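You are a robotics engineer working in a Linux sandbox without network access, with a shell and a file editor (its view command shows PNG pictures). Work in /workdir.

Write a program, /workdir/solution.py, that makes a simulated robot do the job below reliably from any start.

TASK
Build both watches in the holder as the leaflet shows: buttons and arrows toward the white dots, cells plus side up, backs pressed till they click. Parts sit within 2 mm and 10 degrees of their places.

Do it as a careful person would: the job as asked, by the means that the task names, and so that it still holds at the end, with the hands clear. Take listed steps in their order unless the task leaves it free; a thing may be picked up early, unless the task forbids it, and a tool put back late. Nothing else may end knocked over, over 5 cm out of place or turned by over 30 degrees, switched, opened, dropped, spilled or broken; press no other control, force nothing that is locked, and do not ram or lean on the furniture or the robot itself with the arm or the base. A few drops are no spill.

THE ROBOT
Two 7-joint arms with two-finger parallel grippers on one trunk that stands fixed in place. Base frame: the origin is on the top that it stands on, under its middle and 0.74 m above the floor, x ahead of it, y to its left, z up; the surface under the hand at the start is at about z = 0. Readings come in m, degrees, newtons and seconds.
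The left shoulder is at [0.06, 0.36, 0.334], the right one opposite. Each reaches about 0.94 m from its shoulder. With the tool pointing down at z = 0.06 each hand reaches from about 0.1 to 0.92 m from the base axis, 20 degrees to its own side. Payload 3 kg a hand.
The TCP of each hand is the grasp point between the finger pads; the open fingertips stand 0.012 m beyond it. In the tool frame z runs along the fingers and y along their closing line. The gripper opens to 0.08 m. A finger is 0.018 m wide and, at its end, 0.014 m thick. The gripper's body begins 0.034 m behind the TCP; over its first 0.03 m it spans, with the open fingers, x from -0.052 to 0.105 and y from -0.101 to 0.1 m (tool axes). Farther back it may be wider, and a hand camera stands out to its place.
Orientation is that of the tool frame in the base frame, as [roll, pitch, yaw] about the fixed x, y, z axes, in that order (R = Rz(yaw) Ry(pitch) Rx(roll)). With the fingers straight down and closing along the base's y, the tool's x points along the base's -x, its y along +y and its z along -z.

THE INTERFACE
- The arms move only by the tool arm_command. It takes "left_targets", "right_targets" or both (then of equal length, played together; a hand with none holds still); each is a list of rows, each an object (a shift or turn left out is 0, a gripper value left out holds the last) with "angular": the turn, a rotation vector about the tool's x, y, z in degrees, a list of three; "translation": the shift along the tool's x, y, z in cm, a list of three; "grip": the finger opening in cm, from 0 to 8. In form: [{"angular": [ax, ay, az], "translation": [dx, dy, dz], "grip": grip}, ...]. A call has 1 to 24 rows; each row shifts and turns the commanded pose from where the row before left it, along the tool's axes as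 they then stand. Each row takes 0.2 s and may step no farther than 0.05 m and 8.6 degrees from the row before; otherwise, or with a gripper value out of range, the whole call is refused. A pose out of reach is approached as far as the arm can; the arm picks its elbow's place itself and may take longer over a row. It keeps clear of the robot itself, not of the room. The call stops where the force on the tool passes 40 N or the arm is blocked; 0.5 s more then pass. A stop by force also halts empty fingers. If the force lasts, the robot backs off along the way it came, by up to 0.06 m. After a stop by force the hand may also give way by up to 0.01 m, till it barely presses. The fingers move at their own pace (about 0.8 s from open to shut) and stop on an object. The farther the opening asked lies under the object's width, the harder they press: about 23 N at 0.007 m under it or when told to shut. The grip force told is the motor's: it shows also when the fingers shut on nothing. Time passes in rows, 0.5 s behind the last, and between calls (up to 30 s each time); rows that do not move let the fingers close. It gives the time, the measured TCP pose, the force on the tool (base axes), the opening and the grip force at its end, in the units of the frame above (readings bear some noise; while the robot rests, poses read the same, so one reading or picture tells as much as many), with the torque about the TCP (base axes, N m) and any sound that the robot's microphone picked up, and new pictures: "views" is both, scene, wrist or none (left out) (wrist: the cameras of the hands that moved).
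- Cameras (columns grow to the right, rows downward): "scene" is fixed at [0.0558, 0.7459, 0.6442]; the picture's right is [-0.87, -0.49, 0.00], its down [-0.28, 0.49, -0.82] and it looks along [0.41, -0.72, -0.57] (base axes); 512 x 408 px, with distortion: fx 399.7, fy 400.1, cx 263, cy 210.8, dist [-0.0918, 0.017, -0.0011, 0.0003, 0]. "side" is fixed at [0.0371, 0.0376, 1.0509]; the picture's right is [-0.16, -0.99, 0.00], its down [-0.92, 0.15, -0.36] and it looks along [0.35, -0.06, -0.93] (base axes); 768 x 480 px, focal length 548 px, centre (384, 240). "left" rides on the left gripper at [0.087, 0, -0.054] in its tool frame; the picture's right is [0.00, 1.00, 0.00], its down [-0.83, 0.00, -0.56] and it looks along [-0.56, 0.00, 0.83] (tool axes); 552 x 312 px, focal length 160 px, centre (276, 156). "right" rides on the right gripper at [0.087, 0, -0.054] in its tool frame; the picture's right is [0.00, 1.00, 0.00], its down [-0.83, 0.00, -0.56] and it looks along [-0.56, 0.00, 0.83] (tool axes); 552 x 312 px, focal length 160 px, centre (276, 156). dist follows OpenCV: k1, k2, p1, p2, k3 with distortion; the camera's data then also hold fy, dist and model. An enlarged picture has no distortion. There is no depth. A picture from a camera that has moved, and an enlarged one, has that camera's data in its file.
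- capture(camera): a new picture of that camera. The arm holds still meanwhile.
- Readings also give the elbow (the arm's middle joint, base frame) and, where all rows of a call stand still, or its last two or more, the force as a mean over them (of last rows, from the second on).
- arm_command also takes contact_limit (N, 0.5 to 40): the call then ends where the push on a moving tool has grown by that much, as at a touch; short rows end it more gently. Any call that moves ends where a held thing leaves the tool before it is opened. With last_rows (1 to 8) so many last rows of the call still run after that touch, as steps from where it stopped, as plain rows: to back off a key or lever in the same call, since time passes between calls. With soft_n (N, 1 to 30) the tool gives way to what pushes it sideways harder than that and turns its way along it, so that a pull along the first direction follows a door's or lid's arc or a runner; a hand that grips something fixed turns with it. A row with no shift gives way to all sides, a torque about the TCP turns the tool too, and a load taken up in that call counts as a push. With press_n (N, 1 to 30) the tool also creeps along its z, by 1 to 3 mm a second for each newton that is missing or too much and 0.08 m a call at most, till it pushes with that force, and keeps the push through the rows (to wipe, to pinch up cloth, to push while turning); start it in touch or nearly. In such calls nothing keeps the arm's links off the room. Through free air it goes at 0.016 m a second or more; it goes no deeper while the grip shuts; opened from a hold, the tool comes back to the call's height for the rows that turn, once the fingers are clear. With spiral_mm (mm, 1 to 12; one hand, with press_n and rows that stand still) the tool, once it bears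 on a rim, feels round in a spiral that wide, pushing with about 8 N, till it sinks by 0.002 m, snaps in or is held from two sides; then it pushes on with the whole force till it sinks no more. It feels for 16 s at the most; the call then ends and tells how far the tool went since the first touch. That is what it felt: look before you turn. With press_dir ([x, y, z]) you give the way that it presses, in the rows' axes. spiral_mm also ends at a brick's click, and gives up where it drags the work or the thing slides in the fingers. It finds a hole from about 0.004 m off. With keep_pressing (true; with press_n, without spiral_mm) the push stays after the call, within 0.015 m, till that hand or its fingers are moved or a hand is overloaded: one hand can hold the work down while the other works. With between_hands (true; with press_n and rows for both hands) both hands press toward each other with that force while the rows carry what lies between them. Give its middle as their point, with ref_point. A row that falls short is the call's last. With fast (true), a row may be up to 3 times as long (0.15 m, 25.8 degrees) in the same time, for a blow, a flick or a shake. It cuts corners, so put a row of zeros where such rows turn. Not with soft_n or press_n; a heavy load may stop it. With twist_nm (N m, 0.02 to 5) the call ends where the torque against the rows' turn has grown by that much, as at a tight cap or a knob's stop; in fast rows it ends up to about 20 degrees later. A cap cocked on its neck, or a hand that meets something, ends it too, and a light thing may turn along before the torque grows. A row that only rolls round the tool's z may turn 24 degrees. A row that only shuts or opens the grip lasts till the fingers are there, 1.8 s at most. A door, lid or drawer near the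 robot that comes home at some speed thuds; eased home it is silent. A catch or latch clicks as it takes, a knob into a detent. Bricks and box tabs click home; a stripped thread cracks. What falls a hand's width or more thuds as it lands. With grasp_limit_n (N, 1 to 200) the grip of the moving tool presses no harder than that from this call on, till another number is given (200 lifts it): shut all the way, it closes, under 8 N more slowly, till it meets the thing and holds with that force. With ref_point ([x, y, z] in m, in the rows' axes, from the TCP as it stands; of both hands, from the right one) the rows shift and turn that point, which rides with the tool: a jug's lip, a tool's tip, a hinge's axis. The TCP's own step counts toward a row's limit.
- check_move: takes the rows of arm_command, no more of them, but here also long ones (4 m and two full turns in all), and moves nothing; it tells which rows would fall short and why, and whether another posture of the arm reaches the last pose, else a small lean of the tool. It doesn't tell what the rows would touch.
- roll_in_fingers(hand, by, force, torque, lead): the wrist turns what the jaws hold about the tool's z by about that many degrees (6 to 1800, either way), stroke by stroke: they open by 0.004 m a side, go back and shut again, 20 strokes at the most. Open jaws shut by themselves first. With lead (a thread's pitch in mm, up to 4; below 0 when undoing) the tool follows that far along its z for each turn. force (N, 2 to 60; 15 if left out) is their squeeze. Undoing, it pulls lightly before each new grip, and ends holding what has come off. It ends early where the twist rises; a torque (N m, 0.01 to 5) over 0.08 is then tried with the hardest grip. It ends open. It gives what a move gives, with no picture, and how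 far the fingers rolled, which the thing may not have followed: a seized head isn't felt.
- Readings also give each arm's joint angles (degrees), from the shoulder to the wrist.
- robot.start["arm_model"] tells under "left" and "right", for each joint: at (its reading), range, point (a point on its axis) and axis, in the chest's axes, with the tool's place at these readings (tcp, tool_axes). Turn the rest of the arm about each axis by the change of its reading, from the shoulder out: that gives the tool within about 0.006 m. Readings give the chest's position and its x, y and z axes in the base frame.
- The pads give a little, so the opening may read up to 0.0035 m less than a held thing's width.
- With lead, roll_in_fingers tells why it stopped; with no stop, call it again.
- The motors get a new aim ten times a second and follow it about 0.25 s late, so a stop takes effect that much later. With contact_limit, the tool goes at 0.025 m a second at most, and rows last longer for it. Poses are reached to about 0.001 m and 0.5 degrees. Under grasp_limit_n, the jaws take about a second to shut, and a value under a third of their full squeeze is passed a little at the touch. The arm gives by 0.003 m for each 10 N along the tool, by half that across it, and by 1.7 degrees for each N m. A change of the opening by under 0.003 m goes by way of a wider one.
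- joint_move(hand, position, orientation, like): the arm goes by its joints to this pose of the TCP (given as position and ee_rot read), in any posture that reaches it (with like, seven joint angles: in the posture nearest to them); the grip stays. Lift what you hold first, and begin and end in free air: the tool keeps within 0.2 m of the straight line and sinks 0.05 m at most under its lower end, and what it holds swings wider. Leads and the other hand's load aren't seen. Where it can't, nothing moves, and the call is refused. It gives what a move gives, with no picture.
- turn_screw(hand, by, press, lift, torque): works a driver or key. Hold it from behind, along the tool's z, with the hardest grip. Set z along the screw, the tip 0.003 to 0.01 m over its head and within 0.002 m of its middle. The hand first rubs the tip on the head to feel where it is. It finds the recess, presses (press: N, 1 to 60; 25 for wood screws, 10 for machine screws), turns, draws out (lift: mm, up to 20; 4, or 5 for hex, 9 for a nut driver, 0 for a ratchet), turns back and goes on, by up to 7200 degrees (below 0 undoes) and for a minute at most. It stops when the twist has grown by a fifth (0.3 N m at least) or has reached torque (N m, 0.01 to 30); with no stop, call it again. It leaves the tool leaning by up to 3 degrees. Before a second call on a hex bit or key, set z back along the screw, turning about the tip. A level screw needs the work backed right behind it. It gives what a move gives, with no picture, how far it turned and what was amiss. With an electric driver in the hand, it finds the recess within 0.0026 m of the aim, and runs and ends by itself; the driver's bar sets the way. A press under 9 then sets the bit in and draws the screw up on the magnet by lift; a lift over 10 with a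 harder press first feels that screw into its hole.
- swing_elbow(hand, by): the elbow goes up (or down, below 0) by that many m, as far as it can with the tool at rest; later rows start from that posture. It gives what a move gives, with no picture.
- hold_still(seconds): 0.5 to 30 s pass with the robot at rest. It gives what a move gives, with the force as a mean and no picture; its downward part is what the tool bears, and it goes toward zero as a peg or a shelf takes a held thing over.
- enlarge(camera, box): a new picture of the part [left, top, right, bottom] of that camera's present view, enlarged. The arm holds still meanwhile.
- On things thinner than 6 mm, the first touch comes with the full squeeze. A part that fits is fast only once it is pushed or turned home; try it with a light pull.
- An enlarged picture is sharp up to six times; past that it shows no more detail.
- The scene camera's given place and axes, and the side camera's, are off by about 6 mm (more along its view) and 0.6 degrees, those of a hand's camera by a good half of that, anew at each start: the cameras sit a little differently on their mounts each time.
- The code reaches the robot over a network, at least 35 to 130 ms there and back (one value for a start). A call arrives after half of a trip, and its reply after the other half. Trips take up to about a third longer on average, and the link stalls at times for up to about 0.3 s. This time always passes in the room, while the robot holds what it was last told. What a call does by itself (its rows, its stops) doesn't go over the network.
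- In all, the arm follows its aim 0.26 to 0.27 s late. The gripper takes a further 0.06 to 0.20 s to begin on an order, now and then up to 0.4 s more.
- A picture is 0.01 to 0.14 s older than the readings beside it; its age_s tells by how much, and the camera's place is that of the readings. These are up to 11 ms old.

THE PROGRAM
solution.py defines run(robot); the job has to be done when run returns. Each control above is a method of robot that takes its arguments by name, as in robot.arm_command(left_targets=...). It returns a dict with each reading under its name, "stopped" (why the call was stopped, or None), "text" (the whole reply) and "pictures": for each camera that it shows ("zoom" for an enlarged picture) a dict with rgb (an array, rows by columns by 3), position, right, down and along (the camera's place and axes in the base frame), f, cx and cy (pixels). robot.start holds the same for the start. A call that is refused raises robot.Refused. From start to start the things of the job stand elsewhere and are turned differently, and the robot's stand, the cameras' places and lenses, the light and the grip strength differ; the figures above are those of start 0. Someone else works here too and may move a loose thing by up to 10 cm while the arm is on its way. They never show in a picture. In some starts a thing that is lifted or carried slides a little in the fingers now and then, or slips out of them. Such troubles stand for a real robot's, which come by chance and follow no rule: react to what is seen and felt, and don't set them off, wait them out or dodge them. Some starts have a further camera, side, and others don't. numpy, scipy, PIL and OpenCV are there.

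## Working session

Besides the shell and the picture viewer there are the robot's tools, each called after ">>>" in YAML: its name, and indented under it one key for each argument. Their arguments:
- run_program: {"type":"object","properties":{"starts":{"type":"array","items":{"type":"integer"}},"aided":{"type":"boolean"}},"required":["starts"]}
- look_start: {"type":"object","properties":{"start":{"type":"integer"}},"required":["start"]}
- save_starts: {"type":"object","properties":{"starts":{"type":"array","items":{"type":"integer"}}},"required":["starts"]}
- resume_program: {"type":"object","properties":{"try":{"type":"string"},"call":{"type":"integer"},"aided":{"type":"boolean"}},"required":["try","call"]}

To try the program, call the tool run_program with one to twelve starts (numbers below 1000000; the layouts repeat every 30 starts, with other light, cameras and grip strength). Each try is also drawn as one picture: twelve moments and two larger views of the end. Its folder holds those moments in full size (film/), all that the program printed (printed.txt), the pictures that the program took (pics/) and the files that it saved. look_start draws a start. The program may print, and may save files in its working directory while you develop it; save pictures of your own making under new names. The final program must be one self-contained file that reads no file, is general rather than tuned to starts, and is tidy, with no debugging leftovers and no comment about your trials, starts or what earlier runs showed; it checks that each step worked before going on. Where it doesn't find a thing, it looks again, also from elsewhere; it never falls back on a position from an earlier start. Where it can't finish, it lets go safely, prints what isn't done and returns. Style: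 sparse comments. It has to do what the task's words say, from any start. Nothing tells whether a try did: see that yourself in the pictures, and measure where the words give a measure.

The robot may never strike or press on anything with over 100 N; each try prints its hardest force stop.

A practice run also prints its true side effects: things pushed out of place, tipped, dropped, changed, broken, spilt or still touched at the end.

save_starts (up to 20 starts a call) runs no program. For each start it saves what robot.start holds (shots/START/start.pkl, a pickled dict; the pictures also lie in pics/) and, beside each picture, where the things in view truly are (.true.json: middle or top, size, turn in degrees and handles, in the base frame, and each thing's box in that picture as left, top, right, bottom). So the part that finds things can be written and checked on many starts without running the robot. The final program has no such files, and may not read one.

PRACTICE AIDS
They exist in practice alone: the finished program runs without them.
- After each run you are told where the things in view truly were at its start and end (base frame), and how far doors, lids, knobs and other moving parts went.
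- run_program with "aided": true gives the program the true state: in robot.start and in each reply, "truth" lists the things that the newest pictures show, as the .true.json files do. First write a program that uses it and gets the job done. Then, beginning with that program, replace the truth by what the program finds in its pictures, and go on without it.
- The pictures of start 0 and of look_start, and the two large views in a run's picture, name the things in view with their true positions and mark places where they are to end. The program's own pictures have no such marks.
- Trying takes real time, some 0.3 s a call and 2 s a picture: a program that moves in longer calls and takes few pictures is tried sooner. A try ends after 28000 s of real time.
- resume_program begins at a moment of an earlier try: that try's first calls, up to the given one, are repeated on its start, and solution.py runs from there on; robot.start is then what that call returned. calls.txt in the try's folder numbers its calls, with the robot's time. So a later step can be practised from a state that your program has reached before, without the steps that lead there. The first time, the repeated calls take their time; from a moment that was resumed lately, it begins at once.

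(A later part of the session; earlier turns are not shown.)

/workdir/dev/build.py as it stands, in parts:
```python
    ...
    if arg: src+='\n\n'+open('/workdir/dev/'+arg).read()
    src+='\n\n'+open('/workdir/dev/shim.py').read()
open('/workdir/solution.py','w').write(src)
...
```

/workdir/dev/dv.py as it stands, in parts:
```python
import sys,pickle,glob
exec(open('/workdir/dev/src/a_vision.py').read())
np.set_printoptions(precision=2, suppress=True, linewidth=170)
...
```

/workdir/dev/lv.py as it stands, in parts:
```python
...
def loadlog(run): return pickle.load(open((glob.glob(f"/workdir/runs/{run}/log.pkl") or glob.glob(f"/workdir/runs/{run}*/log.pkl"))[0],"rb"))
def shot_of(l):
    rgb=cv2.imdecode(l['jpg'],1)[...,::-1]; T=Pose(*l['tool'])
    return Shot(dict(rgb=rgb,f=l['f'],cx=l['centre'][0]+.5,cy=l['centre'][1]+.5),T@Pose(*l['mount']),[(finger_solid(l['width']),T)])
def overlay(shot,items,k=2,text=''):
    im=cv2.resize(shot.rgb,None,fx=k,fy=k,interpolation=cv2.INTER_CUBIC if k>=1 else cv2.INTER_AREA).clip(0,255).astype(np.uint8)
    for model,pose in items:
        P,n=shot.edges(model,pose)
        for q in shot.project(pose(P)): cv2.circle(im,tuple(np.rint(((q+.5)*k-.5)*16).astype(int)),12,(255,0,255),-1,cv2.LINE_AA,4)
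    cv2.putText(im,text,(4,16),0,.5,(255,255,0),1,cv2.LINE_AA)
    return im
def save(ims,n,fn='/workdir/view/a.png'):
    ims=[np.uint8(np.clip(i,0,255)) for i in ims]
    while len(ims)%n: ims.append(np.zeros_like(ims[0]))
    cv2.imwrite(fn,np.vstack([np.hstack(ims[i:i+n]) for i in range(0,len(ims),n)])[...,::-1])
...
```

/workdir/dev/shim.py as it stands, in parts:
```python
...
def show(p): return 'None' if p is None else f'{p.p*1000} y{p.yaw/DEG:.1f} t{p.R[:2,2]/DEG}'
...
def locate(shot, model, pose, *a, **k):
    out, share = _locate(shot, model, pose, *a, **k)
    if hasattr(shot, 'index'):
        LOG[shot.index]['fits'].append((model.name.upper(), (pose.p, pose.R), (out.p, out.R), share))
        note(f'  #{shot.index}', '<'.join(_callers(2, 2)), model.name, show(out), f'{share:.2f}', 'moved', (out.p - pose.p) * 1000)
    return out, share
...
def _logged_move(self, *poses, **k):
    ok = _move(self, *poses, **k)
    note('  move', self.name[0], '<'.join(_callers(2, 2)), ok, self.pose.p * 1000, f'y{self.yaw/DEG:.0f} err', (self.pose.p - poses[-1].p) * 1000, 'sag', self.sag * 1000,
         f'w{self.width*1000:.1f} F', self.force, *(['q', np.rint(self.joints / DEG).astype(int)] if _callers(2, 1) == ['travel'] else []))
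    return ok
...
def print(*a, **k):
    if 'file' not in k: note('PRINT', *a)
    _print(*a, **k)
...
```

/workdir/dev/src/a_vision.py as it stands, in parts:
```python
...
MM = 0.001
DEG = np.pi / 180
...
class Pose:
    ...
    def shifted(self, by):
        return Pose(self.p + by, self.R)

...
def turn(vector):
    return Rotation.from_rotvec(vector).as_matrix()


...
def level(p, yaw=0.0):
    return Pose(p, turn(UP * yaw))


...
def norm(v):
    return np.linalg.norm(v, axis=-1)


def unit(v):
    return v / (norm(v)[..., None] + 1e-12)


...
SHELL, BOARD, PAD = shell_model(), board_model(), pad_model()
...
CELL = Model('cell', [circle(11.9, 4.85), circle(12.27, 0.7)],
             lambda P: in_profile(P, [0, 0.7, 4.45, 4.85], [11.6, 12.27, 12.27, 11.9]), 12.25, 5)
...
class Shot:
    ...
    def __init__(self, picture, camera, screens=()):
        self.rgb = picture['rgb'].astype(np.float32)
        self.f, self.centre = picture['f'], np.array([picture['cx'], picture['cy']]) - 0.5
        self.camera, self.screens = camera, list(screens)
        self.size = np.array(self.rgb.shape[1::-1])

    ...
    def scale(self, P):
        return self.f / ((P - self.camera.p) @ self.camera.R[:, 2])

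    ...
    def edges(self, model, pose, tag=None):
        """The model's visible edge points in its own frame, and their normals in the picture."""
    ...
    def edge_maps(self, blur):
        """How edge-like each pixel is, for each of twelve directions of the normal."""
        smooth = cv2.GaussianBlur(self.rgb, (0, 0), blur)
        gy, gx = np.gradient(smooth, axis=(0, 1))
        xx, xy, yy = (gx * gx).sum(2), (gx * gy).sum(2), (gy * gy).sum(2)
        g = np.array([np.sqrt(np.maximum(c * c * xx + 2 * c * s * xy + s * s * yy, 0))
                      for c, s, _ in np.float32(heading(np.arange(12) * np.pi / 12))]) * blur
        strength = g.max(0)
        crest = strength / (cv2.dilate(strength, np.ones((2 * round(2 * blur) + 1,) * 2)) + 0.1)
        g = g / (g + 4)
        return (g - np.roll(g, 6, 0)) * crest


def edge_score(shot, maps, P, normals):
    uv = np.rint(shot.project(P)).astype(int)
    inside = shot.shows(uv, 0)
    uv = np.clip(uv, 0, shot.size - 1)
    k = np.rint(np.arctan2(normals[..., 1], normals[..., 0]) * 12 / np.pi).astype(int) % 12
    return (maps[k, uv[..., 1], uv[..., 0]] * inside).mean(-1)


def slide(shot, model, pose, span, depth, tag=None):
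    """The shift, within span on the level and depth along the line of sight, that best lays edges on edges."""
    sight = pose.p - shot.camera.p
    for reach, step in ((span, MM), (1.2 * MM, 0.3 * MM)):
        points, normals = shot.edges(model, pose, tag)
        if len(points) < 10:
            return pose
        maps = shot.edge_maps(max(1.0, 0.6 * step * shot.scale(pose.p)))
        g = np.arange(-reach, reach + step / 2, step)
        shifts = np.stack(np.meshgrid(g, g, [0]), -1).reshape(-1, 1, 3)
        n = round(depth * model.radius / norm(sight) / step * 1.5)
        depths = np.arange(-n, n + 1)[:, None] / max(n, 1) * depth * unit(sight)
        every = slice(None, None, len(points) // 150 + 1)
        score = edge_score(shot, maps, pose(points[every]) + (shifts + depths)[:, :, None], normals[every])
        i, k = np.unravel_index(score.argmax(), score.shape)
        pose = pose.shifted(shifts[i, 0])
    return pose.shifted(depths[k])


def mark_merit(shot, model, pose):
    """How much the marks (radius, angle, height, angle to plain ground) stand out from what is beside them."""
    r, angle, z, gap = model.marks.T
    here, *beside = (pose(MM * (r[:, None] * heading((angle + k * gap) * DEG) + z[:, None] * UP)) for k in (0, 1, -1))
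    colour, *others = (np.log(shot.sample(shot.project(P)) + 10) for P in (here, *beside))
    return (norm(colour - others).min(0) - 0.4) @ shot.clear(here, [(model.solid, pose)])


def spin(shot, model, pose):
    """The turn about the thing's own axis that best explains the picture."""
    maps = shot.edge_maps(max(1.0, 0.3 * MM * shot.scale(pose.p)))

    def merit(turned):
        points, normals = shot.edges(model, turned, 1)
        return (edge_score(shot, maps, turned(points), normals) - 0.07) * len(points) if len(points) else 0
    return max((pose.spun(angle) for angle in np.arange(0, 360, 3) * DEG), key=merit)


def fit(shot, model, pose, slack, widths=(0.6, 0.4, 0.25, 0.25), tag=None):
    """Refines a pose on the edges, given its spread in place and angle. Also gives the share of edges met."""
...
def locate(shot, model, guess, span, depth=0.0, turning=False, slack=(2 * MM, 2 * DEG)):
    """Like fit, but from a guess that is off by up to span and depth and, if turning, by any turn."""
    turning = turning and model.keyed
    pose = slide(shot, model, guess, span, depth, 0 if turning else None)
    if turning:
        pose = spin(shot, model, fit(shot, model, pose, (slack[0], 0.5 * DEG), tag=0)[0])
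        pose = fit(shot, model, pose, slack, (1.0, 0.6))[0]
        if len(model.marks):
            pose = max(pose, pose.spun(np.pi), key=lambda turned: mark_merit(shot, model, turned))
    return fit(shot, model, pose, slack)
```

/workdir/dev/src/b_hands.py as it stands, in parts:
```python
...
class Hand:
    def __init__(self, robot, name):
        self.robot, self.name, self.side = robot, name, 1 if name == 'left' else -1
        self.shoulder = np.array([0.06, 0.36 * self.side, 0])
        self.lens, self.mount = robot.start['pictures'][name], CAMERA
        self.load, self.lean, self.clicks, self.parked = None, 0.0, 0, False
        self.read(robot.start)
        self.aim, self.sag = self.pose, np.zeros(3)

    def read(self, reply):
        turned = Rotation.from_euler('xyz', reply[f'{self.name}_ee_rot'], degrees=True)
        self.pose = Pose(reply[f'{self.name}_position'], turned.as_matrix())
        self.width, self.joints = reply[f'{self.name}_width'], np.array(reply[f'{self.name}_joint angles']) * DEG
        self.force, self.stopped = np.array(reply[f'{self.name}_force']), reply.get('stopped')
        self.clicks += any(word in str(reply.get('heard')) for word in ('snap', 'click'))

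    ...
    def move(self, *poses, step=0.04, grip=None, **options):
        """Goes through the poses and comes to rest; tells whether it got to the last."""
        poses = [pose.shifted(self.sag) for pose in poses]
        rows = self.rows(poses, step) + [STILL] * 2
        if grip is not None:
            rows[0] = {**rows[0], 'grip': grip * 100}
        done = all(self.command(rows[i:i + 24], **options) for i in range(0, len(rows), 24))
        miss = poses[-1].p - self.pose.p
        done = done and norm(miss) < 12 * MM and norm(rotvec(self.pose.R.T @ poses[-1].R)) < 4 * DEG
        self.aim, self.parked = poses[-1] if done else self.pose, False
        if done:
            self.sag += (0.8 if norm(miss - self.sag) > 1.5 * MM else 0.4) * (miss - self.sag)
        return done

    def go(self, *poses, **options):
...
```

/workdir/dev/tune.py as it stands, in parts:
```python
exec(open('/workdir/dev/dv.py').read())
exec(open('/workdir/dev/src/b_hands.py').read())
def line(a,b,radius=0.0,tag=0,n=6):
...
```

```bash
cd /workdir && grep -v 'scan<' runs/014_start0/trace.txt | grep -v '  move' | cut -c1-170 | tail -50
```

```text
 318.5 c271 INSPECT orange back [ 0.3  0.1 13.6] y0.0 t[-0.1  0.2] seated True
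 320.4 c274   #92 see_base<inspect shell [345.8  63.9  17.9] y43.9 t[ 0.5 -0.6] 0.82 moved [ 0.4 -0.3 -0.5]
 320.4 c274   #92 inspect<press back [345.9  64.2  32. ] y43.9 t[ 0.3 -0.6] 0.97 moved [0.1 0.3 0.3]
 320.4 c274 INSPECT orange back [ 0.2  0.3 14. ] y0.0 t[-0.1  0.1] seated True
 328.5 c279 STOPPED stopped in row 6 (left hand): the force on the tool changed by as much as was asked; the commanded pose now lies on the row's line, as far along as th
 330.3 c280 HEARD snap
 330.3 c280 PRESS 11 [array([346.3,  63.6,  47.6]), array([-3.3,  1.5, 12.5])]
 333.2 c283   #93 see_base<inspect shell [346.4  63.9  17.9] y43.9 t[ 0.4 -0.4] 0.87 moved [ 0.6 -0.   0. ]
 333.2 c283   #93 inspect<press back [346.5  63.8  30.9] y43.9 t[-0.2 -0.2] 1.00 moved [ 0.1 -0.1 -0.8]
 333.2 c283 INSPECT orange back [ 0.   0.  12.9] y0.0 t[-0.3  0.5] seated True
 333.2 c283 GRIP back None [292.4 203.3  11.3] y0.0 t[-0.3  0.2] cost 0.2 right yaw 35 lean 0
 344.2 c288   #94 see<fetch back [290.9 202.9  12.4] y0.0 t[-0.3 -0.2] 0.98 moved [-1.5 -0.4  1.1]
 346.0 c290   #95 see<pick back [290.6 202.6  12.3] y0.0 t[-0.3 -0.3] 0.99 moved [-0.3 -0.2 -0.1]
 351.7 c294   #96 see_load<pick back [291.2 201.7  62.3] y-0.0 t[-0.5 -0.1] 0.98 moved [0.  0.2 0.1]
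 354.6 c297   #97 see_load<put back [284.1   1.2  61.4] y0.0 t[-0.5 -0.1] 1.00 moved [ 0.1  0.1 -0.1]
 354.6 c297   #97 see_base<see_load shell [281.1   1.7  17.7] y43.8 t[-0.3 -0.2] 0.93 moved [ 0.3  0.1 -0.2]
 356.4 c299   #98 see_load<put back [280.9   1.6  37.3] y0.0 t[-0.5 -0.1] 0.98 moved [-0. -0.  0.]
 356.4 c299   #98 see_base<see_load shell [280.8   1.6  17.8] y43.8 t[-0.3 -0.2] 0.95 moved [-0.3 -0.1  0.1]
 360.9 c302 STOPPED stopped in row 4 (right hand): the force on the tool changed by as much as was asked; the commanded pose now lies on the row's line, as far along as t
 360.9 c303   #99 see_load<put back [279.9   2.4  31.5] y0.0 t[-0.6 -0.1] 0.98 moved [ 0.  0. -0.]
 360.9 c303   #99 see_base<see_load shell [280.1   2.   17.7] y43.5 t[-0.2 -0.2] 0.88 moved [-0.7  0.4 -0. ]
 364.2 c306   #100 see_base<inspect shell [282.8   4.3  17.9] y43.2 t[-1.1 -1. ] 0.83 moved [2.7 2.3 0.1]
 364.2 c306   #100 inspect<confirm back [280.1   2.3  31.5] y43.2 t[-0.4 -0.3] 0.99 moved [-2.7 -2.  -0.1]
 364.2 c306 INSPECT teal back [-3.   0.3 13.7] y-0.0 t[1. 0.] seated False
 364.2 c306 PRINT Looking again: the back of the teal watch is not seated.
 376.2 c323 SURVEY missing [] leaflet [522.4 -80.1   0. ] y-3.5 t[0. 0.] back[282   4  30]
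 376.2 c323 GRIP back None [281.7   3.7  29.5] y-0.0 t[-0.4 -0.5] cost 2.6 left yaw -55 lean 0
 388.2 c327   #114 see<fetch back [279.7   3.1  31.9] y0.0 t[ 0.1 -0.4] 0.99 moved [-2.  -0.7  2.4]
 389.9 c329   #115 see<pick back [279.5   2.9  31.9] y0.0 t[ 0.1 -0.3] 0.99 moved [-0.2 -0.1 -0.1]
 397.7 c335   #116 see_load<pick back [279.8   2.5  60.9] y0.0 t[ 0.1 -0.1] 0.96 moved [ 0.2 -0.6  0. ]
 399.6 c338   #117 see_load<put back [283.1   0.7  61.4] y0.1 t[-0.   0.1] 0.97 moved [ 0.1 -0.1 -0.1]
 399.6 c338   #117 see_base<see_load shell [279.7   3.1  18. ] y43.1 t[ 0.2 -0.6] 0.86 moved [-3.8  1.9 -1. ]
 401.5 c340   #118 see_load<put back [279.5   3.4  37.2] y-0.0 t[0. 0.] 0.99 moved [-0.1  0.1  0. ]
 401.5 c340   #118 see_base<see_load shell [280.    2.8  18. ] y43.1 t[ 0.2 -0.6] 0.84 moved [ 0.3 -0.3 -0. ]
 403.5 c342   #119 see_load<put back [279.8   2.8  32.5] y0.1 t[ 0.1 -0. ] 0.99 moved [-0.   0.1  0.1]
 403.5 c342   #119 see_base<see_load shell [279.7   3.2  18.5] y43.1 t[-0.  -0.6] 0.78 moved [-0.3  0.4  0.5]
 406.8 c345   #120 see_base<inspect shell [279.7   3.2  18.1] y42.9 t[ 0.1 -0.9] 0.84 moved [ 0.  -0.  -0.3]
 406.8 c345   #120 inspect<confirm back [279.7   3.2  31.8] y42.9 t[ 0.1 -0.4] 0.99 moved [-0. -0.  0.]
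 406.8 c345 INSPECT teal back [ 0.1  0.1 13.7] y-0.0 t[0.3 0.3] seated True
 408.7 c348   #121 see_base<inspect shell [279.7   3.   17.9] y42.7 t[ 0.2 -0.8] 0.82 moved [ 0.  -0.2 -0.2]
 408.7 c348   #121 inspect<press back [279.7   3.   31.8] y42.7 t[ 0.2 -0.4] 0.99 moved [0.  0.1 0.1]
 408.7 c348 INSPECT teal back [ 0.1  0.2 13.8] y-0.0 t[0.2 0.3] seated True
 416.8 c353 STOPPED stopped in row 7 (left hand): the force on the tool changed by as much as was asked; the commanded pose now lies on the row's line, as far along as th
 418.6 c354 HEARD snap
 418.6 c354 PRESS 11 [array([281.1,   2. ,  47.7]), array([ 2.7,  1.9, 11.4])]
 421.8 c357   #122 see_base<inspect shell [279.8   2.4  18.6] y42.9 t[-0.2 -1.8] 0.79 moved [ 0.1 -0.5  0.7]
 421.8 c357   #122 inspect<press back [279.5   2.5  30.8] y42.9 t[-0.2 -0.7] 0.97 moved [-0.3  0.  -1.5]
 421.8 c357 INSPECT teal back [ 0.1  0.5 12.2] y-0.0 t[0.7 0.8] seated True
 421.8 c357 PRINT Both watches are built.
 426.8 c358 PRINT sim 426.8 real 454 cpu 45 calls 358 pictures 123
```

View /workdir/runs/014_start0/film.png

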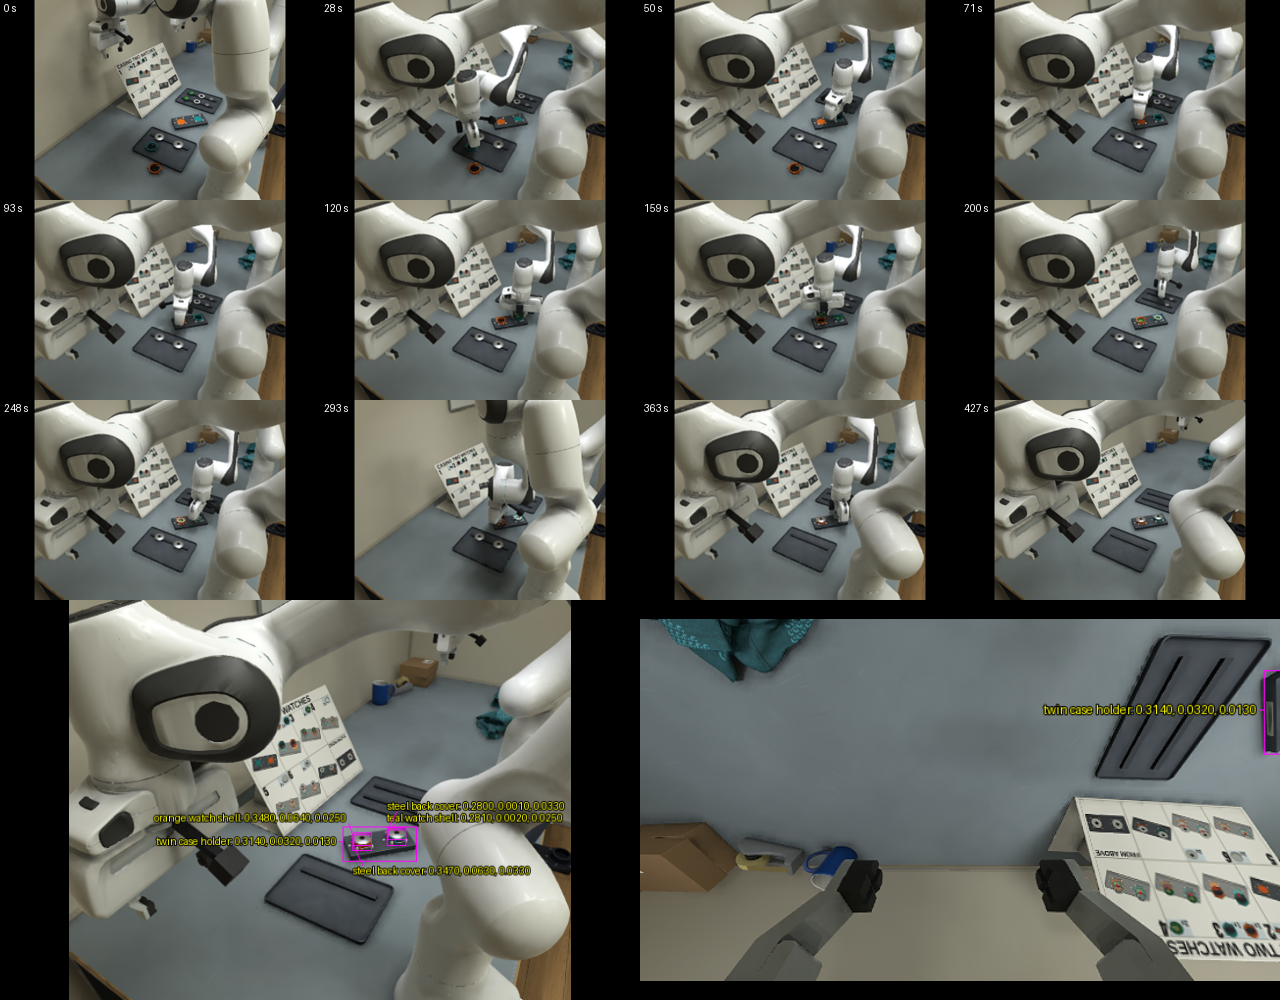

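```bash
cd /workdir && grep -v 'scan<' runs/014_start4/trace.txt | grep -B14 -A8 -E 'PRINT (Look|Not)' | cut -c1-175
```

```text
  22.0 c32 GRIP shell orange [122.8 189.7  -0.6] y51.8 t[-0.3 -0.3] cost 1.6 right yaw 80 lean 0
  22.0 c33 SHORT ['right hand would fall short: row 2, 3, 4 (row 2: the arm would meet the other arm; short by 0.01 m and 2.0 degrees; another posture of the arm reaches the l
  22.0 c33 GRIP shell orange [122.8 189.7  -0.6] y51.8 t[-0.3 -0.3] cost 2.1 right yaw 105 lean -4
  31.8 c35   move r travel<fetch True [123.3 187.7  74.9] y105 err [ 0.3 -1.2 -0.1] sag [1. 1. 0.] w55.8 F [-0.4 -0.1 -0.3] q [ 45  32  36 127 -36  28   2]
  31.8 c36   #25 see<fetch shell [123.5 188.4  -0.2] y51.7 t[0.1 0.2] 0.93 moved [ 0.7 -1.4  0.3]
  34.3 c37   move r pick<fetch True [124.3 187.2  30.6] y105 err [ 0.6 -0.4  0.5] sag [ 0.7  1.1 -0.2] w55.8 F [ 0.  -0.8 -0.1]
  34.3 c38   #26 see<pick shell [123.6 188.3  -0. ] y51.7 t[0.2 0.1] 0.94 moved [ 0.2 -0.1  0.2]
  36.5 c39   move r lower<pick True [124.2 187.7  23.6] y105 err [0.4 0.2 0.8] sag [ 0.6  1.1 -0.5] w55.8 F [ 0.2 -0.3  0.1]
  37.7 c40   move r lower<pick True [124.  187.6  25.4] y105 err [ 0.2  0.1 -0.4] sag [ 0.5  1.  -0.3] w55.8 F [ 0.2 -0.7 -0.2]
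  39.2 c41   move r lower<pick True [123.8 187.7  23. ] y105 err [-0.   0.2  0.2] sag [ 0.5  1.  -0.4] w55.8 F [-0.6 -0.1  0.1]
  43.0 c43   move r rise<pick True [124.5 188.   74.8] y105 err [ 0.6  0.2 -0.2] sag [ 0.3  0.9 -0.3] w44.5 F [0.  0.3 0.2]
  43.0 c44   #27 see_load<pick shell [124.3 188.9  51.7] y51.5 t[0.1 0.1] 0.92 moved [ 0.   0.3 -0.1]
  45.0 c46 STOPPED stopped in row 5 (right hand): the held thing left the tool; the commanded pose is now the measured one
  45.0 c46   move r travel<deliver False [174.1 155.1  75.2] y93 err [-91.6  62.1   0.2] sag [ 0.3  0.9 -0.3] w0.0 F [ 0.3 -0.3  0. ] q [ 41  27  33 132 -33  23   8]
  45.0 c46 PRINT Looking again: the right hand did not get through: stopped in row 5 (right hand): the held thing left the tool; the commanded pose is now the measured one.
  46.3 c47   move r rise<recover True [172.6 155.5  75.1] y93 err [-1.5  0.4 -0.1] sag [ 1.5  0.6 -0.3] w0.0 F [ 0.1 -0.8 -0.2]
  52.0 c49   move r travel<survey True [318.6 272.2 328.8] y0 err [-1.4  2.2 -1.2] sag [ 2.6 -1.2  0.7] w79.9 F [-0.4  0.  -0.1] q [42 34 30 75  2 83 68]
  60.4 c60   move r travel<survey True [ 320.8 -149.1  331.1] y0 err [0.8 0.9 1.1] sag [ 1.9 -1.9 -0.2] w79.9 F [-0.4 -0.6 -0.1] q [ 18 -28  14 144  16  82  24]
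  60.4 c73 SURVEY missing [] leaflet [469.6  58.3   0. ] y-2.5 t[0. 0.] back[340 321  12] shell[393 103  -2] shell[170 178  -1] back[244 316  13] ring[ 289 -118   14] ring[289
  60.4 c73 GRIP shell orange [169.9 177.9  -0.9] y47.7 t[-0.  -0.2] cost 0.6 right yaw 45 lean 0
  69.5 c75   move r travel<fetch True [169.6 176.1  74.9] y45 err [-0.3 -1.8 -0.1] sag [ 2.2 -0.5 -0.1] w55.9 F [ 0.5  0.7 -0.3] q [ 47  29  30 126 -28  31  53]
  69.5 c76   #51 see<fetch shell [169.7 176.9  -0.3] y47.8 t[0.2 0. ] 0.98 moved [-0.2 -1.   0.6]
  72.1 c77   move r pick<fetch True [170.2 176.2  29.5] y45 err [ 0.5 -0.7 -0.2] sag [ 2.  -0.2 -0. ] w55.9 F [-0.1 -0.5 -0.9]
--
 222.3 c201   #90 see_base<see_load shell [178.7  70.7  17.9] y14.6 t[ 0.3 -0. ] 0.94 moved [-0.7  0.6 -0.1]
 224.2 c202   move r put<deliver True [177.9  69.9  49.1] y25 err [-0.2 -0.7 -0.5] sag [ 0.1 -0.2 -0.1] w35.6 F [ 0.8  1.  -0.4]
 224.2 c203   #91 see_load<put ring [178.5  70.1  35. ] y0.1 t[0.4 0.1] 0.94 moved [ 0.1  0.  -0.1]
 224.2 c203   #91 see_base<see_load shell [178.8  70.5  18. ] y14.6 t[ 0.3 -0.1] 0.88 moved [ 0.1 -0.2  0.1]
 226.3 c204   move r lower<put True [178.2  70.2  44.7] y25 err [-0.  -0.1  0. ] sag [ 0.1 -0.2 -0.1] w35.5 F [ 0.  -0.6  1.1]
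 226.3 c205   #92 see_load<put ring [178.8  70.4  30.6] y0.1 t[0.3 0.1] 0.93 moved [ 0.  0. -0.]
 226.3 c205   #92 see_base<see_load shell [178.8  70.5  18. ] y14.6 t[ 0.2 -0.1] 0.90 moved [-0.1  0.   0. ]
 229.7 c207   move r rise<release True [178.2  70.   75.2] y25 err [-0.1 -0.2  0.2] sag [ 0.1 -0.1 -0.2] w44.3 F [-0.1  0.2  0.2]
 229.7 c208   #93 see_base<inspect shell [178.7  70.8  18.1] y14.7 t[ 0.1 -0.1] 0.97 moved [-0.   0.2  0.1]
 229.7 c208   #93 inspect<confirm ring [179.3  70.9  23.9] y14.7 t[-0.9 -0.6] 0.92 moved [ 0.6  0.2 -0.2]
 229.7 c208 INSPECT teal ring [0.6 0.1 5.8] y-0.0 t[-1.1 -0.2] seated True
 229.7 c208 GRIP cell None [225.6 -45.1  -5.8] y0.0 t[-0. -0.] cost 1.2 right yaw -10 lean 0
 232.6 c210   move r travel<fetch True [226.2 -44.6  75. ] y-10 err [0.6 0.5 0. ] sag [-0.1 -0.3 -0.2] w34.6 F [0.1 0.6 0.2] q [ 27   6  31 163 -15  12  83]
 232.6 c211   #94 see<fetch cell [228.8 -52.5   0.3] y0.0 t[ 0.9 -0.1] 0.25 moved [ 3.2 -7.4  6. ]
 232.6 c211 PRINT Looking again: the cell is not where it was.
 234.1 c212   move r rise<recover True [226.1 -44.5  75. ] y-10 err [-0.1  0.1  0. ] sag [-0.1 -0.4 -0.2] w34.6 F [ 0.4  0.2 -0.1]
 238.5 c214   move r travel<survey True [ 319.8 -149.2  329.6] y-0 err [-0.2  0.8 -0.4] sag [-0.  -0.7 -0. ] w80.2 F [-0.1 -0.7  0.2] q [ 22 -28  10 144  15  81  26]
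 246.0 c226   move r travel<survey True [319.7 268.2 329.8] y-0 err [-0.3 -1.8 -0.2] sag [0.2 0.8 0.1] w80.2 F [-0.1  0.1  0.3] q [43 33 27 76  4 82 66]
 246.0 c233 SURVEY missing [] leaflet [469.6  58.3   0. ] y-2.5 t[0. 0.] cell[ 227 -117    5] cell[227 -49   7] back[340 321  12] back[244 316  13]
 246.0 c233 GRIP cell None [226.8 -48.6   7.4] y0.0 t[ 0.2 -0.4] cost 0.4 right yaw -15 lean 0
 253.5 c235   move r travel<fetch True [227.6 -47.7  74.1] y-15 err [ 0.8  0.9 -0.9] sag [-0.4  0.   0.9] w34.5 F [ 0.8 -0.2 -0.8] q [ 32   6  26 163 -13  12  86]
 253.5 c236   #113 see<fetch cell [227.6 -50.8  12.5] y-0.0 t[ 0.6 -0.5] 0.79 moved [ 0.7 -2.2  5.2]
 255.4 c237   move r pick<fetch True [227.8 -50.4  34.2] y-15 err [0.2 0.4 0.7] sag [-0.5 -0.2  0.6] w34.5 F [ 0.4  0.9 -0.6]
--
 356.2 c315   move r travel<hover True [268.2  92.6  76. ] y135 err [ 0.  -0.1  1. ] sag [-0.5 -0.5 -0. ] w50.4 F [ 0.  -0.1  0.1] q [ 12  31  48 134 -46  33 -38]
 356.2 c316   #135 see_base<inspect shell [268.1  92.7  18. ] y15.0 t[-0.4  0.5] 0.83 moved [-0.  -0.1  0.1]
 356.2 c316   #135 inspect<press back [267.9  92.7  31.7] y15.0 t[0.1 0. ] 0.96 moved [-0.3  0.  -0. ]
 356.2 c316 INSPECT orange back [-0.2 -0.  13.7] y0.0 t[ 0.3 -0.6] seated True
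 358.0 c317   move r press<work True [267.5  93.1  62.5] y135 err [-0.4  0.4 -0.2] sag [-0.4 -0.7  0. ] w0.0 F [ 0.2  0.  -0.1]
 360.0 c318   move r lower<press True [267.5  92.6  52.6] y135 err [-0.4 -0.1 -0.1] sag [-0.2 -0.6  0.1] w0.0 F [-0.9  0.5  0.2]
 362.0 c319 STOPPED stopped in row 7 (right hand): the force on the tool changed by as much as was asked; the commanded pose now lies on the row's line, as far along as the to
 362.0 c319   move r press<work False [267.6  92.9  49.1] y135 err [-0.3  0.2  3.4] sag [-0.2 -0.6  0.1] w0.0 F [0.6 0.1 2. ]
 363.8 c320 HEARD snap
 363.8 c320 PRESS 11 [array([267.7,  93.4,  47.4]), array([-1.2, -1.4, 10.2])]
 365.2 c321   move r rise<press True [267.7  92.1  71.4] y135 err [ 0.  -1.3 -3.6] sag [-0.2  0.4  2.9] w0.0 F [ 0.  -0.7 -0.8]
 366.7 c323   #136 see_base<inspect shell [268.4  92.7  18.3] y14.9 t[-0.5  0.4] 0.85 moved [0.3 0.  0.3]
 366.7 c323   #136 inspect<press back [268.1  93.1  30.5] y14.9 t[-0.5  0.4] 0.00 moved [-0.2  0.4 -1.5]
 366.7 c323 INSPECT orange back None seated False
 366.7 c323 PRINT Not done: the back of the orange watch has not clicked.
 372.9 c324   move r travel<park True [ 356.  -566.5  329.6] y0 err [ 1.  -0.5 -0.4] sag [-0.6  0.6  3.1] w80.0 F [-0.2  0.1 -0.4] q [-57 -36  20 151  13  63 -46]
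 372.9 c324 PRINT sim 372.9 real 422 cpu 48 calls 324 pictures 137
```

```bash
cd /workdir && grep -v 'scan<' runs/014_start5/trace.txt | grep -B9 -A3 -E 'PRINT (Look|Not)' | cut -c1-175
```

```text
 331.6 c278   move r lower<press True [317.1  -2.3  54.1] y40 err [ 0.5 -0.4  1.2] sag [-0.5 -0.2  0.3] w0.1 F [ 1.2  0.  -1.1]
 332.8 c279   move r lower<press True [317.2  -2.5  56. ] y40 err [ 0.6 -0.6  0.1] sag [-0.7  0.   0.2] w0.1 F [ 0.1  0.  -0.4]
 334.2 c280   move r lower<press True [316.3  -1.9  52.6] y40 err [-0.3 -0.  -0.3] sag [-0.6  0.   0.4] w0.1 F [-0.9 -0.3 -0.5]
 335.8 c281 STOPPED stopped in row 5 (right hand): the force on the tool changed by as much as was asked; the commanded pose now lies on the row's line, as far along as the to
 335.8 c281   move r press<work False [316.7  -1.9  49.1] y40 err [ 0.1 -0.   3.2] sag [-0.6  0.   0.4] w0.1 F [-0.2 -0.7  1. ]
 337.6 c282 HEARD snap
 337.6 c282 PRESS 11 [array([316.4,  -2. ,  47.7]), array([-2.8, -4.2,  9.7])]
 339.0 c283   move r rise<press True [315.3  -1.1  71.7] y40 err [-1.1  0.9 -3.3] sag [ 0.3 -0.7  3. ] w0.1 F [ 0.3 -0.7 -0.1]
 340.6 c285   #95 see_base<inspect shell [316.9  -2.3  20.4] y5.4 t[ 0.7 -0.3] 0.47 moved [ 0.7 -0.2  2.4]
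 340.6 c285 PRINT Looking again: the holder is not where it was.
 342.1 c286   move r rise<recover True [315.3  -1.4  74.1] y40 err [ 0.  -0.4 -0.9] sag [ 0.3 -0.5  3.4] w49.6 F [ 0.4  1.4 -0.1]
 346.1 c288   move r travel<survey True [ 319.6 -150.8  329.3] y0 err [-0.4 -0.8 -0.7] sag [ 0.5 -0.2  3.6] w79.7 F [0.4 1.4 0.8] q [  7 -30  23 144  20  83  20]
 353.1 c298   move r travel<survey True [318.9 270.3 330.6] y0 err [-1.1  0.3  0.6] sag [ 0.9 -0.3  3.4] w79.7 F [ 0.1 -0.3  0.4] q [35 36 39 75 -3 82 70]
--
 370.2 c313   move r press<work False [315.8  -1.4  47.7] y0 err [-0.2  0.3  3.1] sag [ 0.2 -1.3  3.4] w0.0 F [-0.9 -0.3  0.2]
 372.0 c314 PRESS 11 [array([316. ,  -1.5,  47.3]), array([-4.1, -1. , 11.8])]
 374.0 c315 PRESS 15 [array([316. ,  -1.5,  47.2]), array([-3.1, -1.3, 14.6])]
 375.9 c316 PRESS 20 [array([315.9,  -1.7,  47.2]), array([-5.4, -2.5, 20.7])]
 377.6 c317 PRESS 26 [array([315.9,  -1.6,  47.1]), array([-6.8, -5.5, 26.9])]
 379.3 c318   move r rise<press True [316.7  -2.8  70.1] y0 err [ 0.8 -1.2 -4.9] sag [-0.5 -0.3  7.4] w0.0 F [0.5 0.6 0.6]
 380.9 c320   #111 see_base<inspect shell [319.4  -1.6  18. ] y5.4 t[ 0.5 -0.1] 0.73 moved [3.5 0.1 0.2]
 380.9 c320   #111 inspect<press back [314.3  -1.4  33.2] y5.4 t[ 0.4 -2. ] 0.67 moved [-5.1  0.2  1.5]
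 380.9 c320 INSPECT orange back [-5.2  0.7 15.1] y-0.0 t[-0.3 -1.9] seated False
 380.9 c320 PRINT Looking again: the back of the orange watch has not clicked.
 382.5 c321   move r rise<recover True [316.8  -3.6  73.2] y0 err [ 0.1 -0.9 -1.8] sag [-0.5  0.4  8.8] w49.7 F [-0.6 -0.8  0. ]
 386.3 c323   move r travel<survey True [ 319.8 -149.2  331.1] y0 err [-0.2  0.8  1.1] sag [-0.5  0.1  8.4] w80.6 F [ 0.5 -0.3 -0.1] q [ 12 -29  19 144  18  82  22]
 392.8 c333   move r travel<survey False [317.3 270.9 326.4] y0 err [-2.7  0.9 -3.6] sag [-0.5  0.1  8.4] w80.6 F [-0.1  1.   0.4] q [38 35 35 76 -1 82 69]
 392.8 c333 PRINT Not done: the right hand did not get through: out of reach.
 398.2 c334   move r travel<park True [ 355.1 -566.5  338.9] y-0 err [ 0.1 -0.5  8.9] sag [-0.5  0.5  1.2] w80.6 F [0.3 0.4 0.1] q [-10 -37 -23 150 -15  66 -22]
 398.2 c334 PRINT sim 398.2 real 435 cpu 44 calls 334 pictures 121
```

```bash
cd /workdir && cat > dev/mv.py <<'E'
"""python dev/mv.py cols scale RUN:idx ... : overlays from several runs"""
import sys; sys.path.insert(0,'dev')
A=sys.argv[1:]; sys.argv=sys.argv[:1]
from lv import *
ims=[]; cache={}
for a in A[2:]:
    run,idx=a.split(':'); L=cache.setdefault(run,None) or cache.__setitem__(run,loadlog(run)) or cache[run]
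    for i in idx.split(','):
        raw=i.endswith('r'); i=int(i.rstrip('r')); l=L[i]; last={f[0]:f for f in l['fits'] if f[0]}
        ims.append(overlay(shot_of(l),[] if raw else [(globals()[f[0]],Pose(*f[2])) for f in last.values()],float(A[1]),f"{run} {i} {l['hand'][0]} w{l['width']*1e3:.0f} {l['by'][:2]} "+' '.join(f'{f[3]:.2f}' for f in last.values())))
save(ims,int(A[0]))
E
python dev/mv.py 3 1 014_start0:100,93,122 014_start4:135,136,136r 014_start5:95,111,111r
```

```text
(no output)
```

View /workdir/view/a.png

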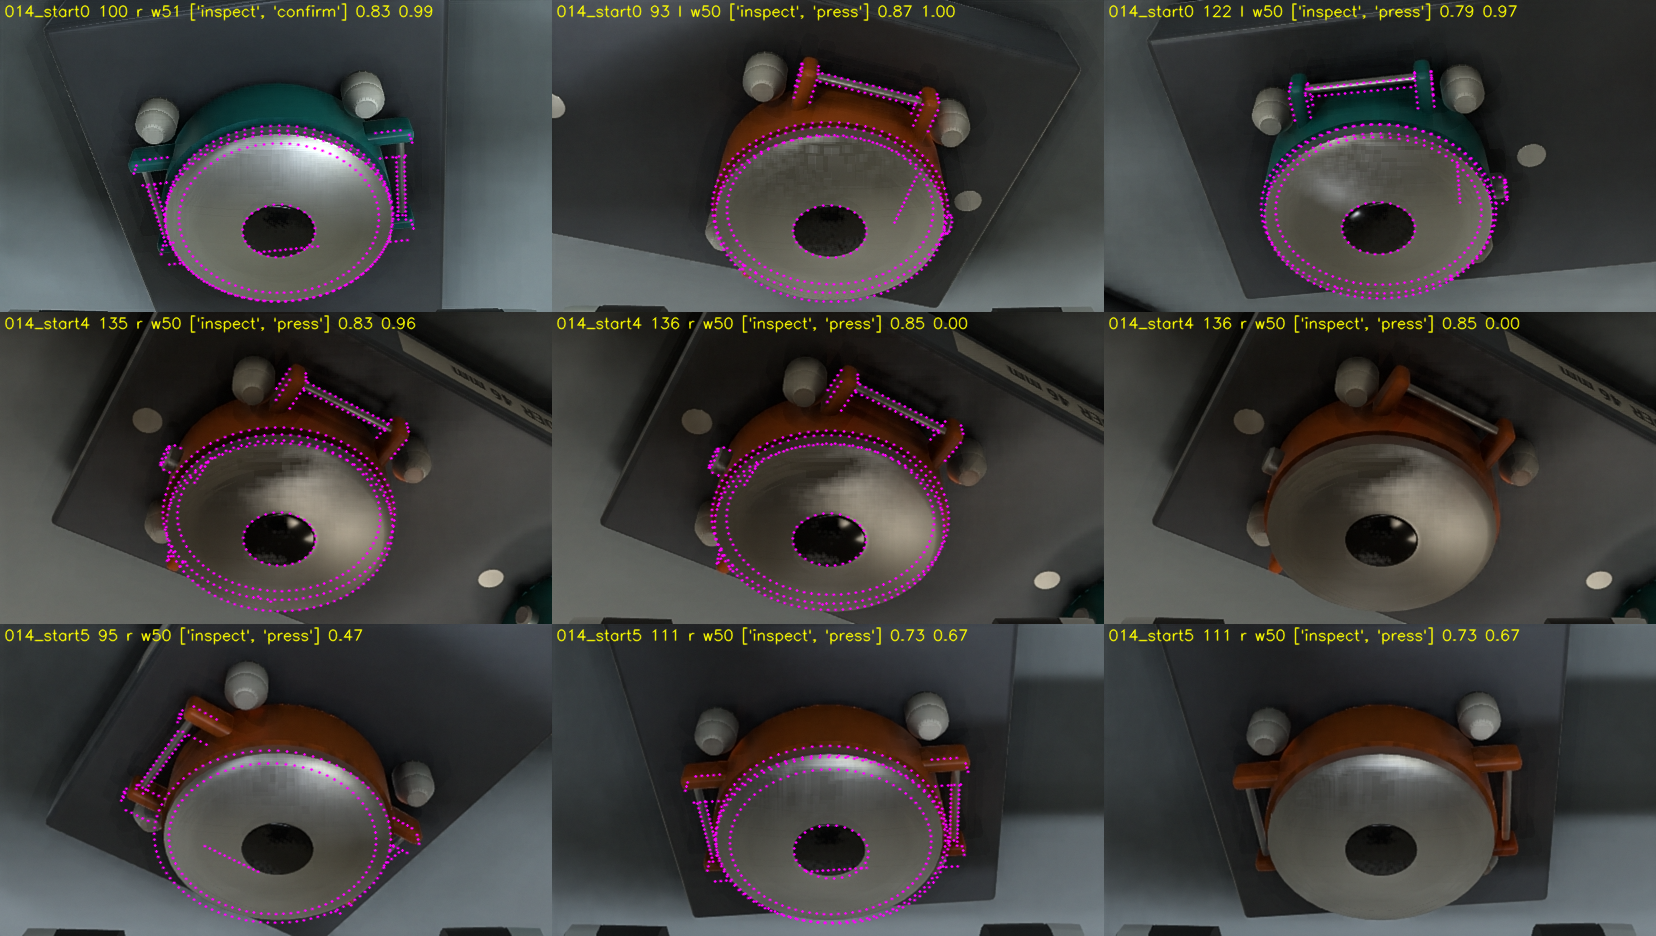

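```bash
cd /workdir
python - <<'E'
import sys; sys.path.insert(0,'dev'); sys.argv=sys.argv[:1]
from lv import *
L=loadlog('013_start3')
for t in L[50]['truth']:
    if 'teal' in t['name']: print(t)
E
grep -h ' q \[' runs/014_start0/trace.txt | sed 's/.*move \(.\) \([a-z<]*\) True \(\[[^]]*\]\) \(y[-0-9]*\).* q /\1 \2 \3 \4 /' | head -40
```

```text
{'name': 'teal watch shell', 'centre': [0.385, 0.044, 0.031], 'size': [0.049, 0.057, 0.014], 'yaw': -110.0, 'tilt': 15, 'foot_top_z': [0.015, 0.046]}
r travel<survey [ 318.5 -148.7  330.1] y-0 [  8 -30  22 144  20  83  21]
r travel<survey [322.  269.2 328.9] y-0 [36 36 38 75 -3 83 70]
r travel<fetch [388.1 274.   77.5] y45 [ 37  54  32  84 -33  52  35]
r travel<deliver [282.3   3.6  75.4] y169 [-11  30  61 146 -57  31 -71]
r travel<fetch [318.9 358.   77.1] y65 [ 49  64  34  65 -35  61  19]
r travel<deliver [348.8  63.8  75.8] y199 [  -7   43   59  130  -59   43 -104]
r travel<fetch [ 413.5 -146.5   74. ] y0 [ -4  13  30 152 -22  17  46]
r travel<deliver [279.8   1.7  74.8] y111 [ -2  22  52 148 -46  24 -20]
r travel<fetch [ 410.7 -214.5   74.8] y-30 [ -8   9  27 159 -17  14  65]
r travel<deliver [345.4  63.9  75.5] y126 [  1  35  51 131 -50  36 -35]
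r travel<fetch [ 347.8 -145.3   74.2] y20 [-10   8  40 162 -23  13  33]
r travel<deliver [281.    0.7  74.9] y20 [ 13  16  39 150 -32  20  61]
r travel<fetch [ 344.6 -211.2   75. ] y15 [-21   2  46 169  -9   9  18]
r travel<deliver [346.4  64.6  75.5] y15 [ 15  28  38 133 -36  29  66]
r travel<fetch [ 287.4 -146.1   74.7] y0 [ -9   1  51 171  -4   8  46]
r travel<deliver [279.8   0.5  71.9] y0 [ 12  18  40 150 -34  20  83]
r travel<park [ 355.9 -566.4  330.1] y0 [-28 -34  -7 151  -4  63 -32]
l travel<fetch [ 284.  -212.1   72.3] y0 [ 41  38  28 111 -28  38  87]
l travel<deliver [346.9  62.6  74. ] y0 [ 12  13  29 152 -22  17  62]
l travel<fetch [388.8 202.7  76.5] y-30 [-15   7  36 161 -18  14   9]
l travel<deliver [345.   64.3  75.2] y-30 [  3  14  37 152 -28  18  36]
l travel<hover [345.2  63.9  74.6] y-30 [  4  14  36 152 -28  18  36]
l travel<park [357.8 564.9 327.8] y0 [-35 -33   0 151   0  62 -34]
r travel<fetch [287.5 203.3  76.7] y35 [ 32  40  37 112 -37  40  56]
r travel<deliver [284.7   1.6  74.7] y35 [  9  18  42 149 -35  21  48]
r travel<survey [ 319.1 -150.4  330.3] y-0 [ -3 -32  31 144  24  85  16]
r travel<survey [322.1 268.9 329.8] y0 [30 39 47 75 -9 83 73]
r travel<park [ 353.6 -565.5  329.8] y0 [-26 -34  -8 152  -6  63 -30]
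l travel<fetch [284.    4.9  74.9] y-55 [ 12  16  39 151 -32  19  26]
l travel<deliver [283.    0.9  75.3] y-55 [ 13  16  39 150 -32  20  26]
l travel<hover [279.7   2.5  74.3] y-55 [ 14  16  39 151 -32  19  27]
l travel<park [354.3 565.7 331.1] y-0 [-36 -34   1 151   0  63 -35]
```

```bash
cd /workdir && python - <<'E'
import re
def sub(fn, old, new, cnt=1):
    s=open(fn).read(); assert s.count(old)>=1, (fn, old[:60]); open(fn,'w').write(s.replace(old,new,cnt))
A='dev/src/a_vision.py'; B='dev/src/b_hands.py'; C='dev/src/c_table.py'; D='dev/src/d_plan.py'; E='dev/src/e_job.py'
sub(A,"""        self.camera, self.screens = camera, list(screens)
""","""        self.camera, self.screens, self.maps = camera, list(screens), {}
""")
sub(A,'''        """How edge-like each pixel is, for each of twelve directions of the normal."""
''','''        """How edge-like each pixel is, for each of twelve directions of the normal."""
        blur = 1.2 ** round(np.log(max(blur, 1)) / np.log(1.2))
        if blur in self.maps:
            return self.maps[blur]
''')
sub(A,"""        return (g - np.roll(g, 6, 0)) * crest
""","""        self.maps[blur] = (g - np.roll(g, 6, 0)) * crest
        return self.maps[blur]
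""")
s=open(A).read()
i=s.index('def slide('); j=s.index('def mark_merit')
s=s[:i]+'''def slide(shot, model, pose, span, depth, tag=None, steps=(MM, 0.3 * MM)):
    """The shift, within span on the level and depth along the line of sight, that best lays edges on edges."""
    sight = pose.p - shot.camera.p
    for reach, step in zip((span, 1.2 * MM), steps):
        points, normals = shot.edges(model, pose, tag)
        if len(points) < 10:
            return pose, 0.0
        maps = shot.edge_maps(0.6 * step * shot.scale(pose.p))
        g = np.arange(-reach, reach + step / 2, step)
        shifts = np.stack(np.meshgrid(g, g, [0]), -1).reshape(-1, 1, 3)
        n = round(depth * model.radius / norm(sight) / step * 1.5)
        depths = np.arange(-n, n + 1)[:, None] / max(n, 1) * depth * unit(sight)
        every = slice(None, None, len(points) // 150 + 1)
        score = edge_score(shot, maps, pose(points[every]) + (shifts + depths)[:, :, None], normals[every])
        i, k = np.unravel_index(score.argmax(), score.shape)
        pose = pose.shifted(shifts[i, 0])
    return pose.shifted(depths[k]), score.max() * np.sqrt(len(points))


'''+s[j:]
s=s.replace("shot.edge_maps(max(1.0, 0.3 * MM * shot.scale(pose.p)))","shot.edge_maps(0.3 * MM * shot.scale(pose.p))")
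s=s.replace("0 if turning else None)\n","0 if turning else None)[0]\n").replace("(slack[0], 0.5 * DEG), tag=0)","(slack[0], slack[1] / 4), tag=0)")
s+='''

def hunt(shot, model, guess, span, depth, slack=(2 * MM, 3 * DEG)):
    """Like locate, for a thing that is turned any way and may lie askew."""
    found = [locate(shot, model, guess, span, depth, True, slack)]
    if found[0][1] < (0.7 if model is CELL else 0.8):
        g = np.arange(-40, 41, 8) * DEG
        tilted = [Pose(guess.p, turn((a, b, 0))) for a in g for b in g if np.hypot(a, b) < 41 * DEG]
        rough = sorted((slide(shot, model, pose, span, depth, 0, [1.4 * MM]) for pose in tilted), key=lambda r: -r[1])
        for pose, _ in rough[:6]:
            pose = fit(shot, model, pose, (5 * MM, 8 * DEG), (1.5, 1.0, 0.6), 0)[0]
            found.append(locate(shot, model, pose, MM, 3 * MM, True, (slack[0], 8 * DEG)))
    return max(found, key=lambda r: (r[1] - 0.5) * np.sqrt(len(shot.edges(model, r[0])[0])))
'''
open(A,'w').write(s)

sub(B,"        self.aim, self.sag = self.pose, np.zeros(3)\n","        self.aim = self.pose\n")
sub(B,"        poses = [pose.shifted(self.sag) for pose in poses]\n","")
sub(B,"""        self.aim, self.parked = poses[-1] if done else self.pose, False
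        if done:
            self.sag += (0.8 if norm(miss - self.sag) > 1.5 * MM else 0.4) * (miss - self.sag)
        return done
""","""        self.aim = poses[-1].shifted(-miss * (0.8 if norm(miss) > 1.5 * MM else 0.4)) if done else self.pose
        self.parked = False
        return done
""")
sub('dev/shim.py',"'sag', self.sag * 1000,\n","\n")
E
cat > dev/t9.py <<'E'
import sys,time; sys.path.insert(0,'dev')
sys.argv=sys.argv[:1]
from lv import *
L=loadlog('013_start3'); ims=[]
for i in (33,47,50,72,97,121,145,169):
    l=L[i]; s=shot_of(l)
    f=[f for f in l['fits'] if f[0]=='SHELL']
    if not f: print(i,'no', [f[0] for f in l['fits']]); continue
    g=Pose(*f[0][1]); t0=time.time()
    far=s.camera.p[2]>.25
    q,sh=hunt(s,SHELL,level(g.p),.006 if far else .014,.025,(.006 if far else .002,2*DEG))
    print(i,show(g),'->',show(q),round(sh,2),round(time.time()-t0,1)); ims.append(overlay(s,[(SHELL,q)],.75,str(i)))
save(ims,4)
E
python dev/t9.py
```

```text
33 [389.61  55.25   8.  ] yaw 0.00 tilt [0. 0.] -> [384.87  42.83  24.59] yaw -109.78 tilt [-2.12 15.14] 0.97 8.6
47 [388.64  37.24   8.  ] yaw 0.00 tilt [0. 0.] -> [384.39  43.25  22.54] yaw -110.13 tilt [-1.44 14.85] 0.92 7.8
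50 [387.87  40.8    8.52] yaw -105.96 tilt [-0.92  1.78] -> [385.82  44.49  21.05] yaw -108.95 tilt [-1.27 13.81] 0.67 19.5
72 [385.38  44.56  16.69] yaw 69.29 tilt [-0.51  2.65] -> [385.29  43.47  23.63] yaw -109.61 tilt [-2.05 14.83] 0.95 17.5
97 [385.76  43.82  16.01] yaw 69.69 tilt [-0.97  2.77] -> [386.35  44.42  19.61] yaw -107.77 tilt [-0.28 12.85] 0.64 19.0
121 [386.04  42.28  10.81] yaw 69.54 tilt [0.54 0.66] -> [385.93  45.23  19.75] yaw -107.40 tilt [-0.09 13.67] 0.6 11.7
145 [387.04  41.57   9.17] yaw 69.37 tilt [0.53 0.57] -> [385.11  42.86  23.37] yaw -109.73 tilt [-2.09 14.88] 0.94 8.7
169 [386.65  42.02  12.72] yaw 170.79 tilt [-1.32  2.94] -> [384.98  43.16  23.38] yaw 70.21 tilt [-2.02 14.82] 0.86 8.7
```

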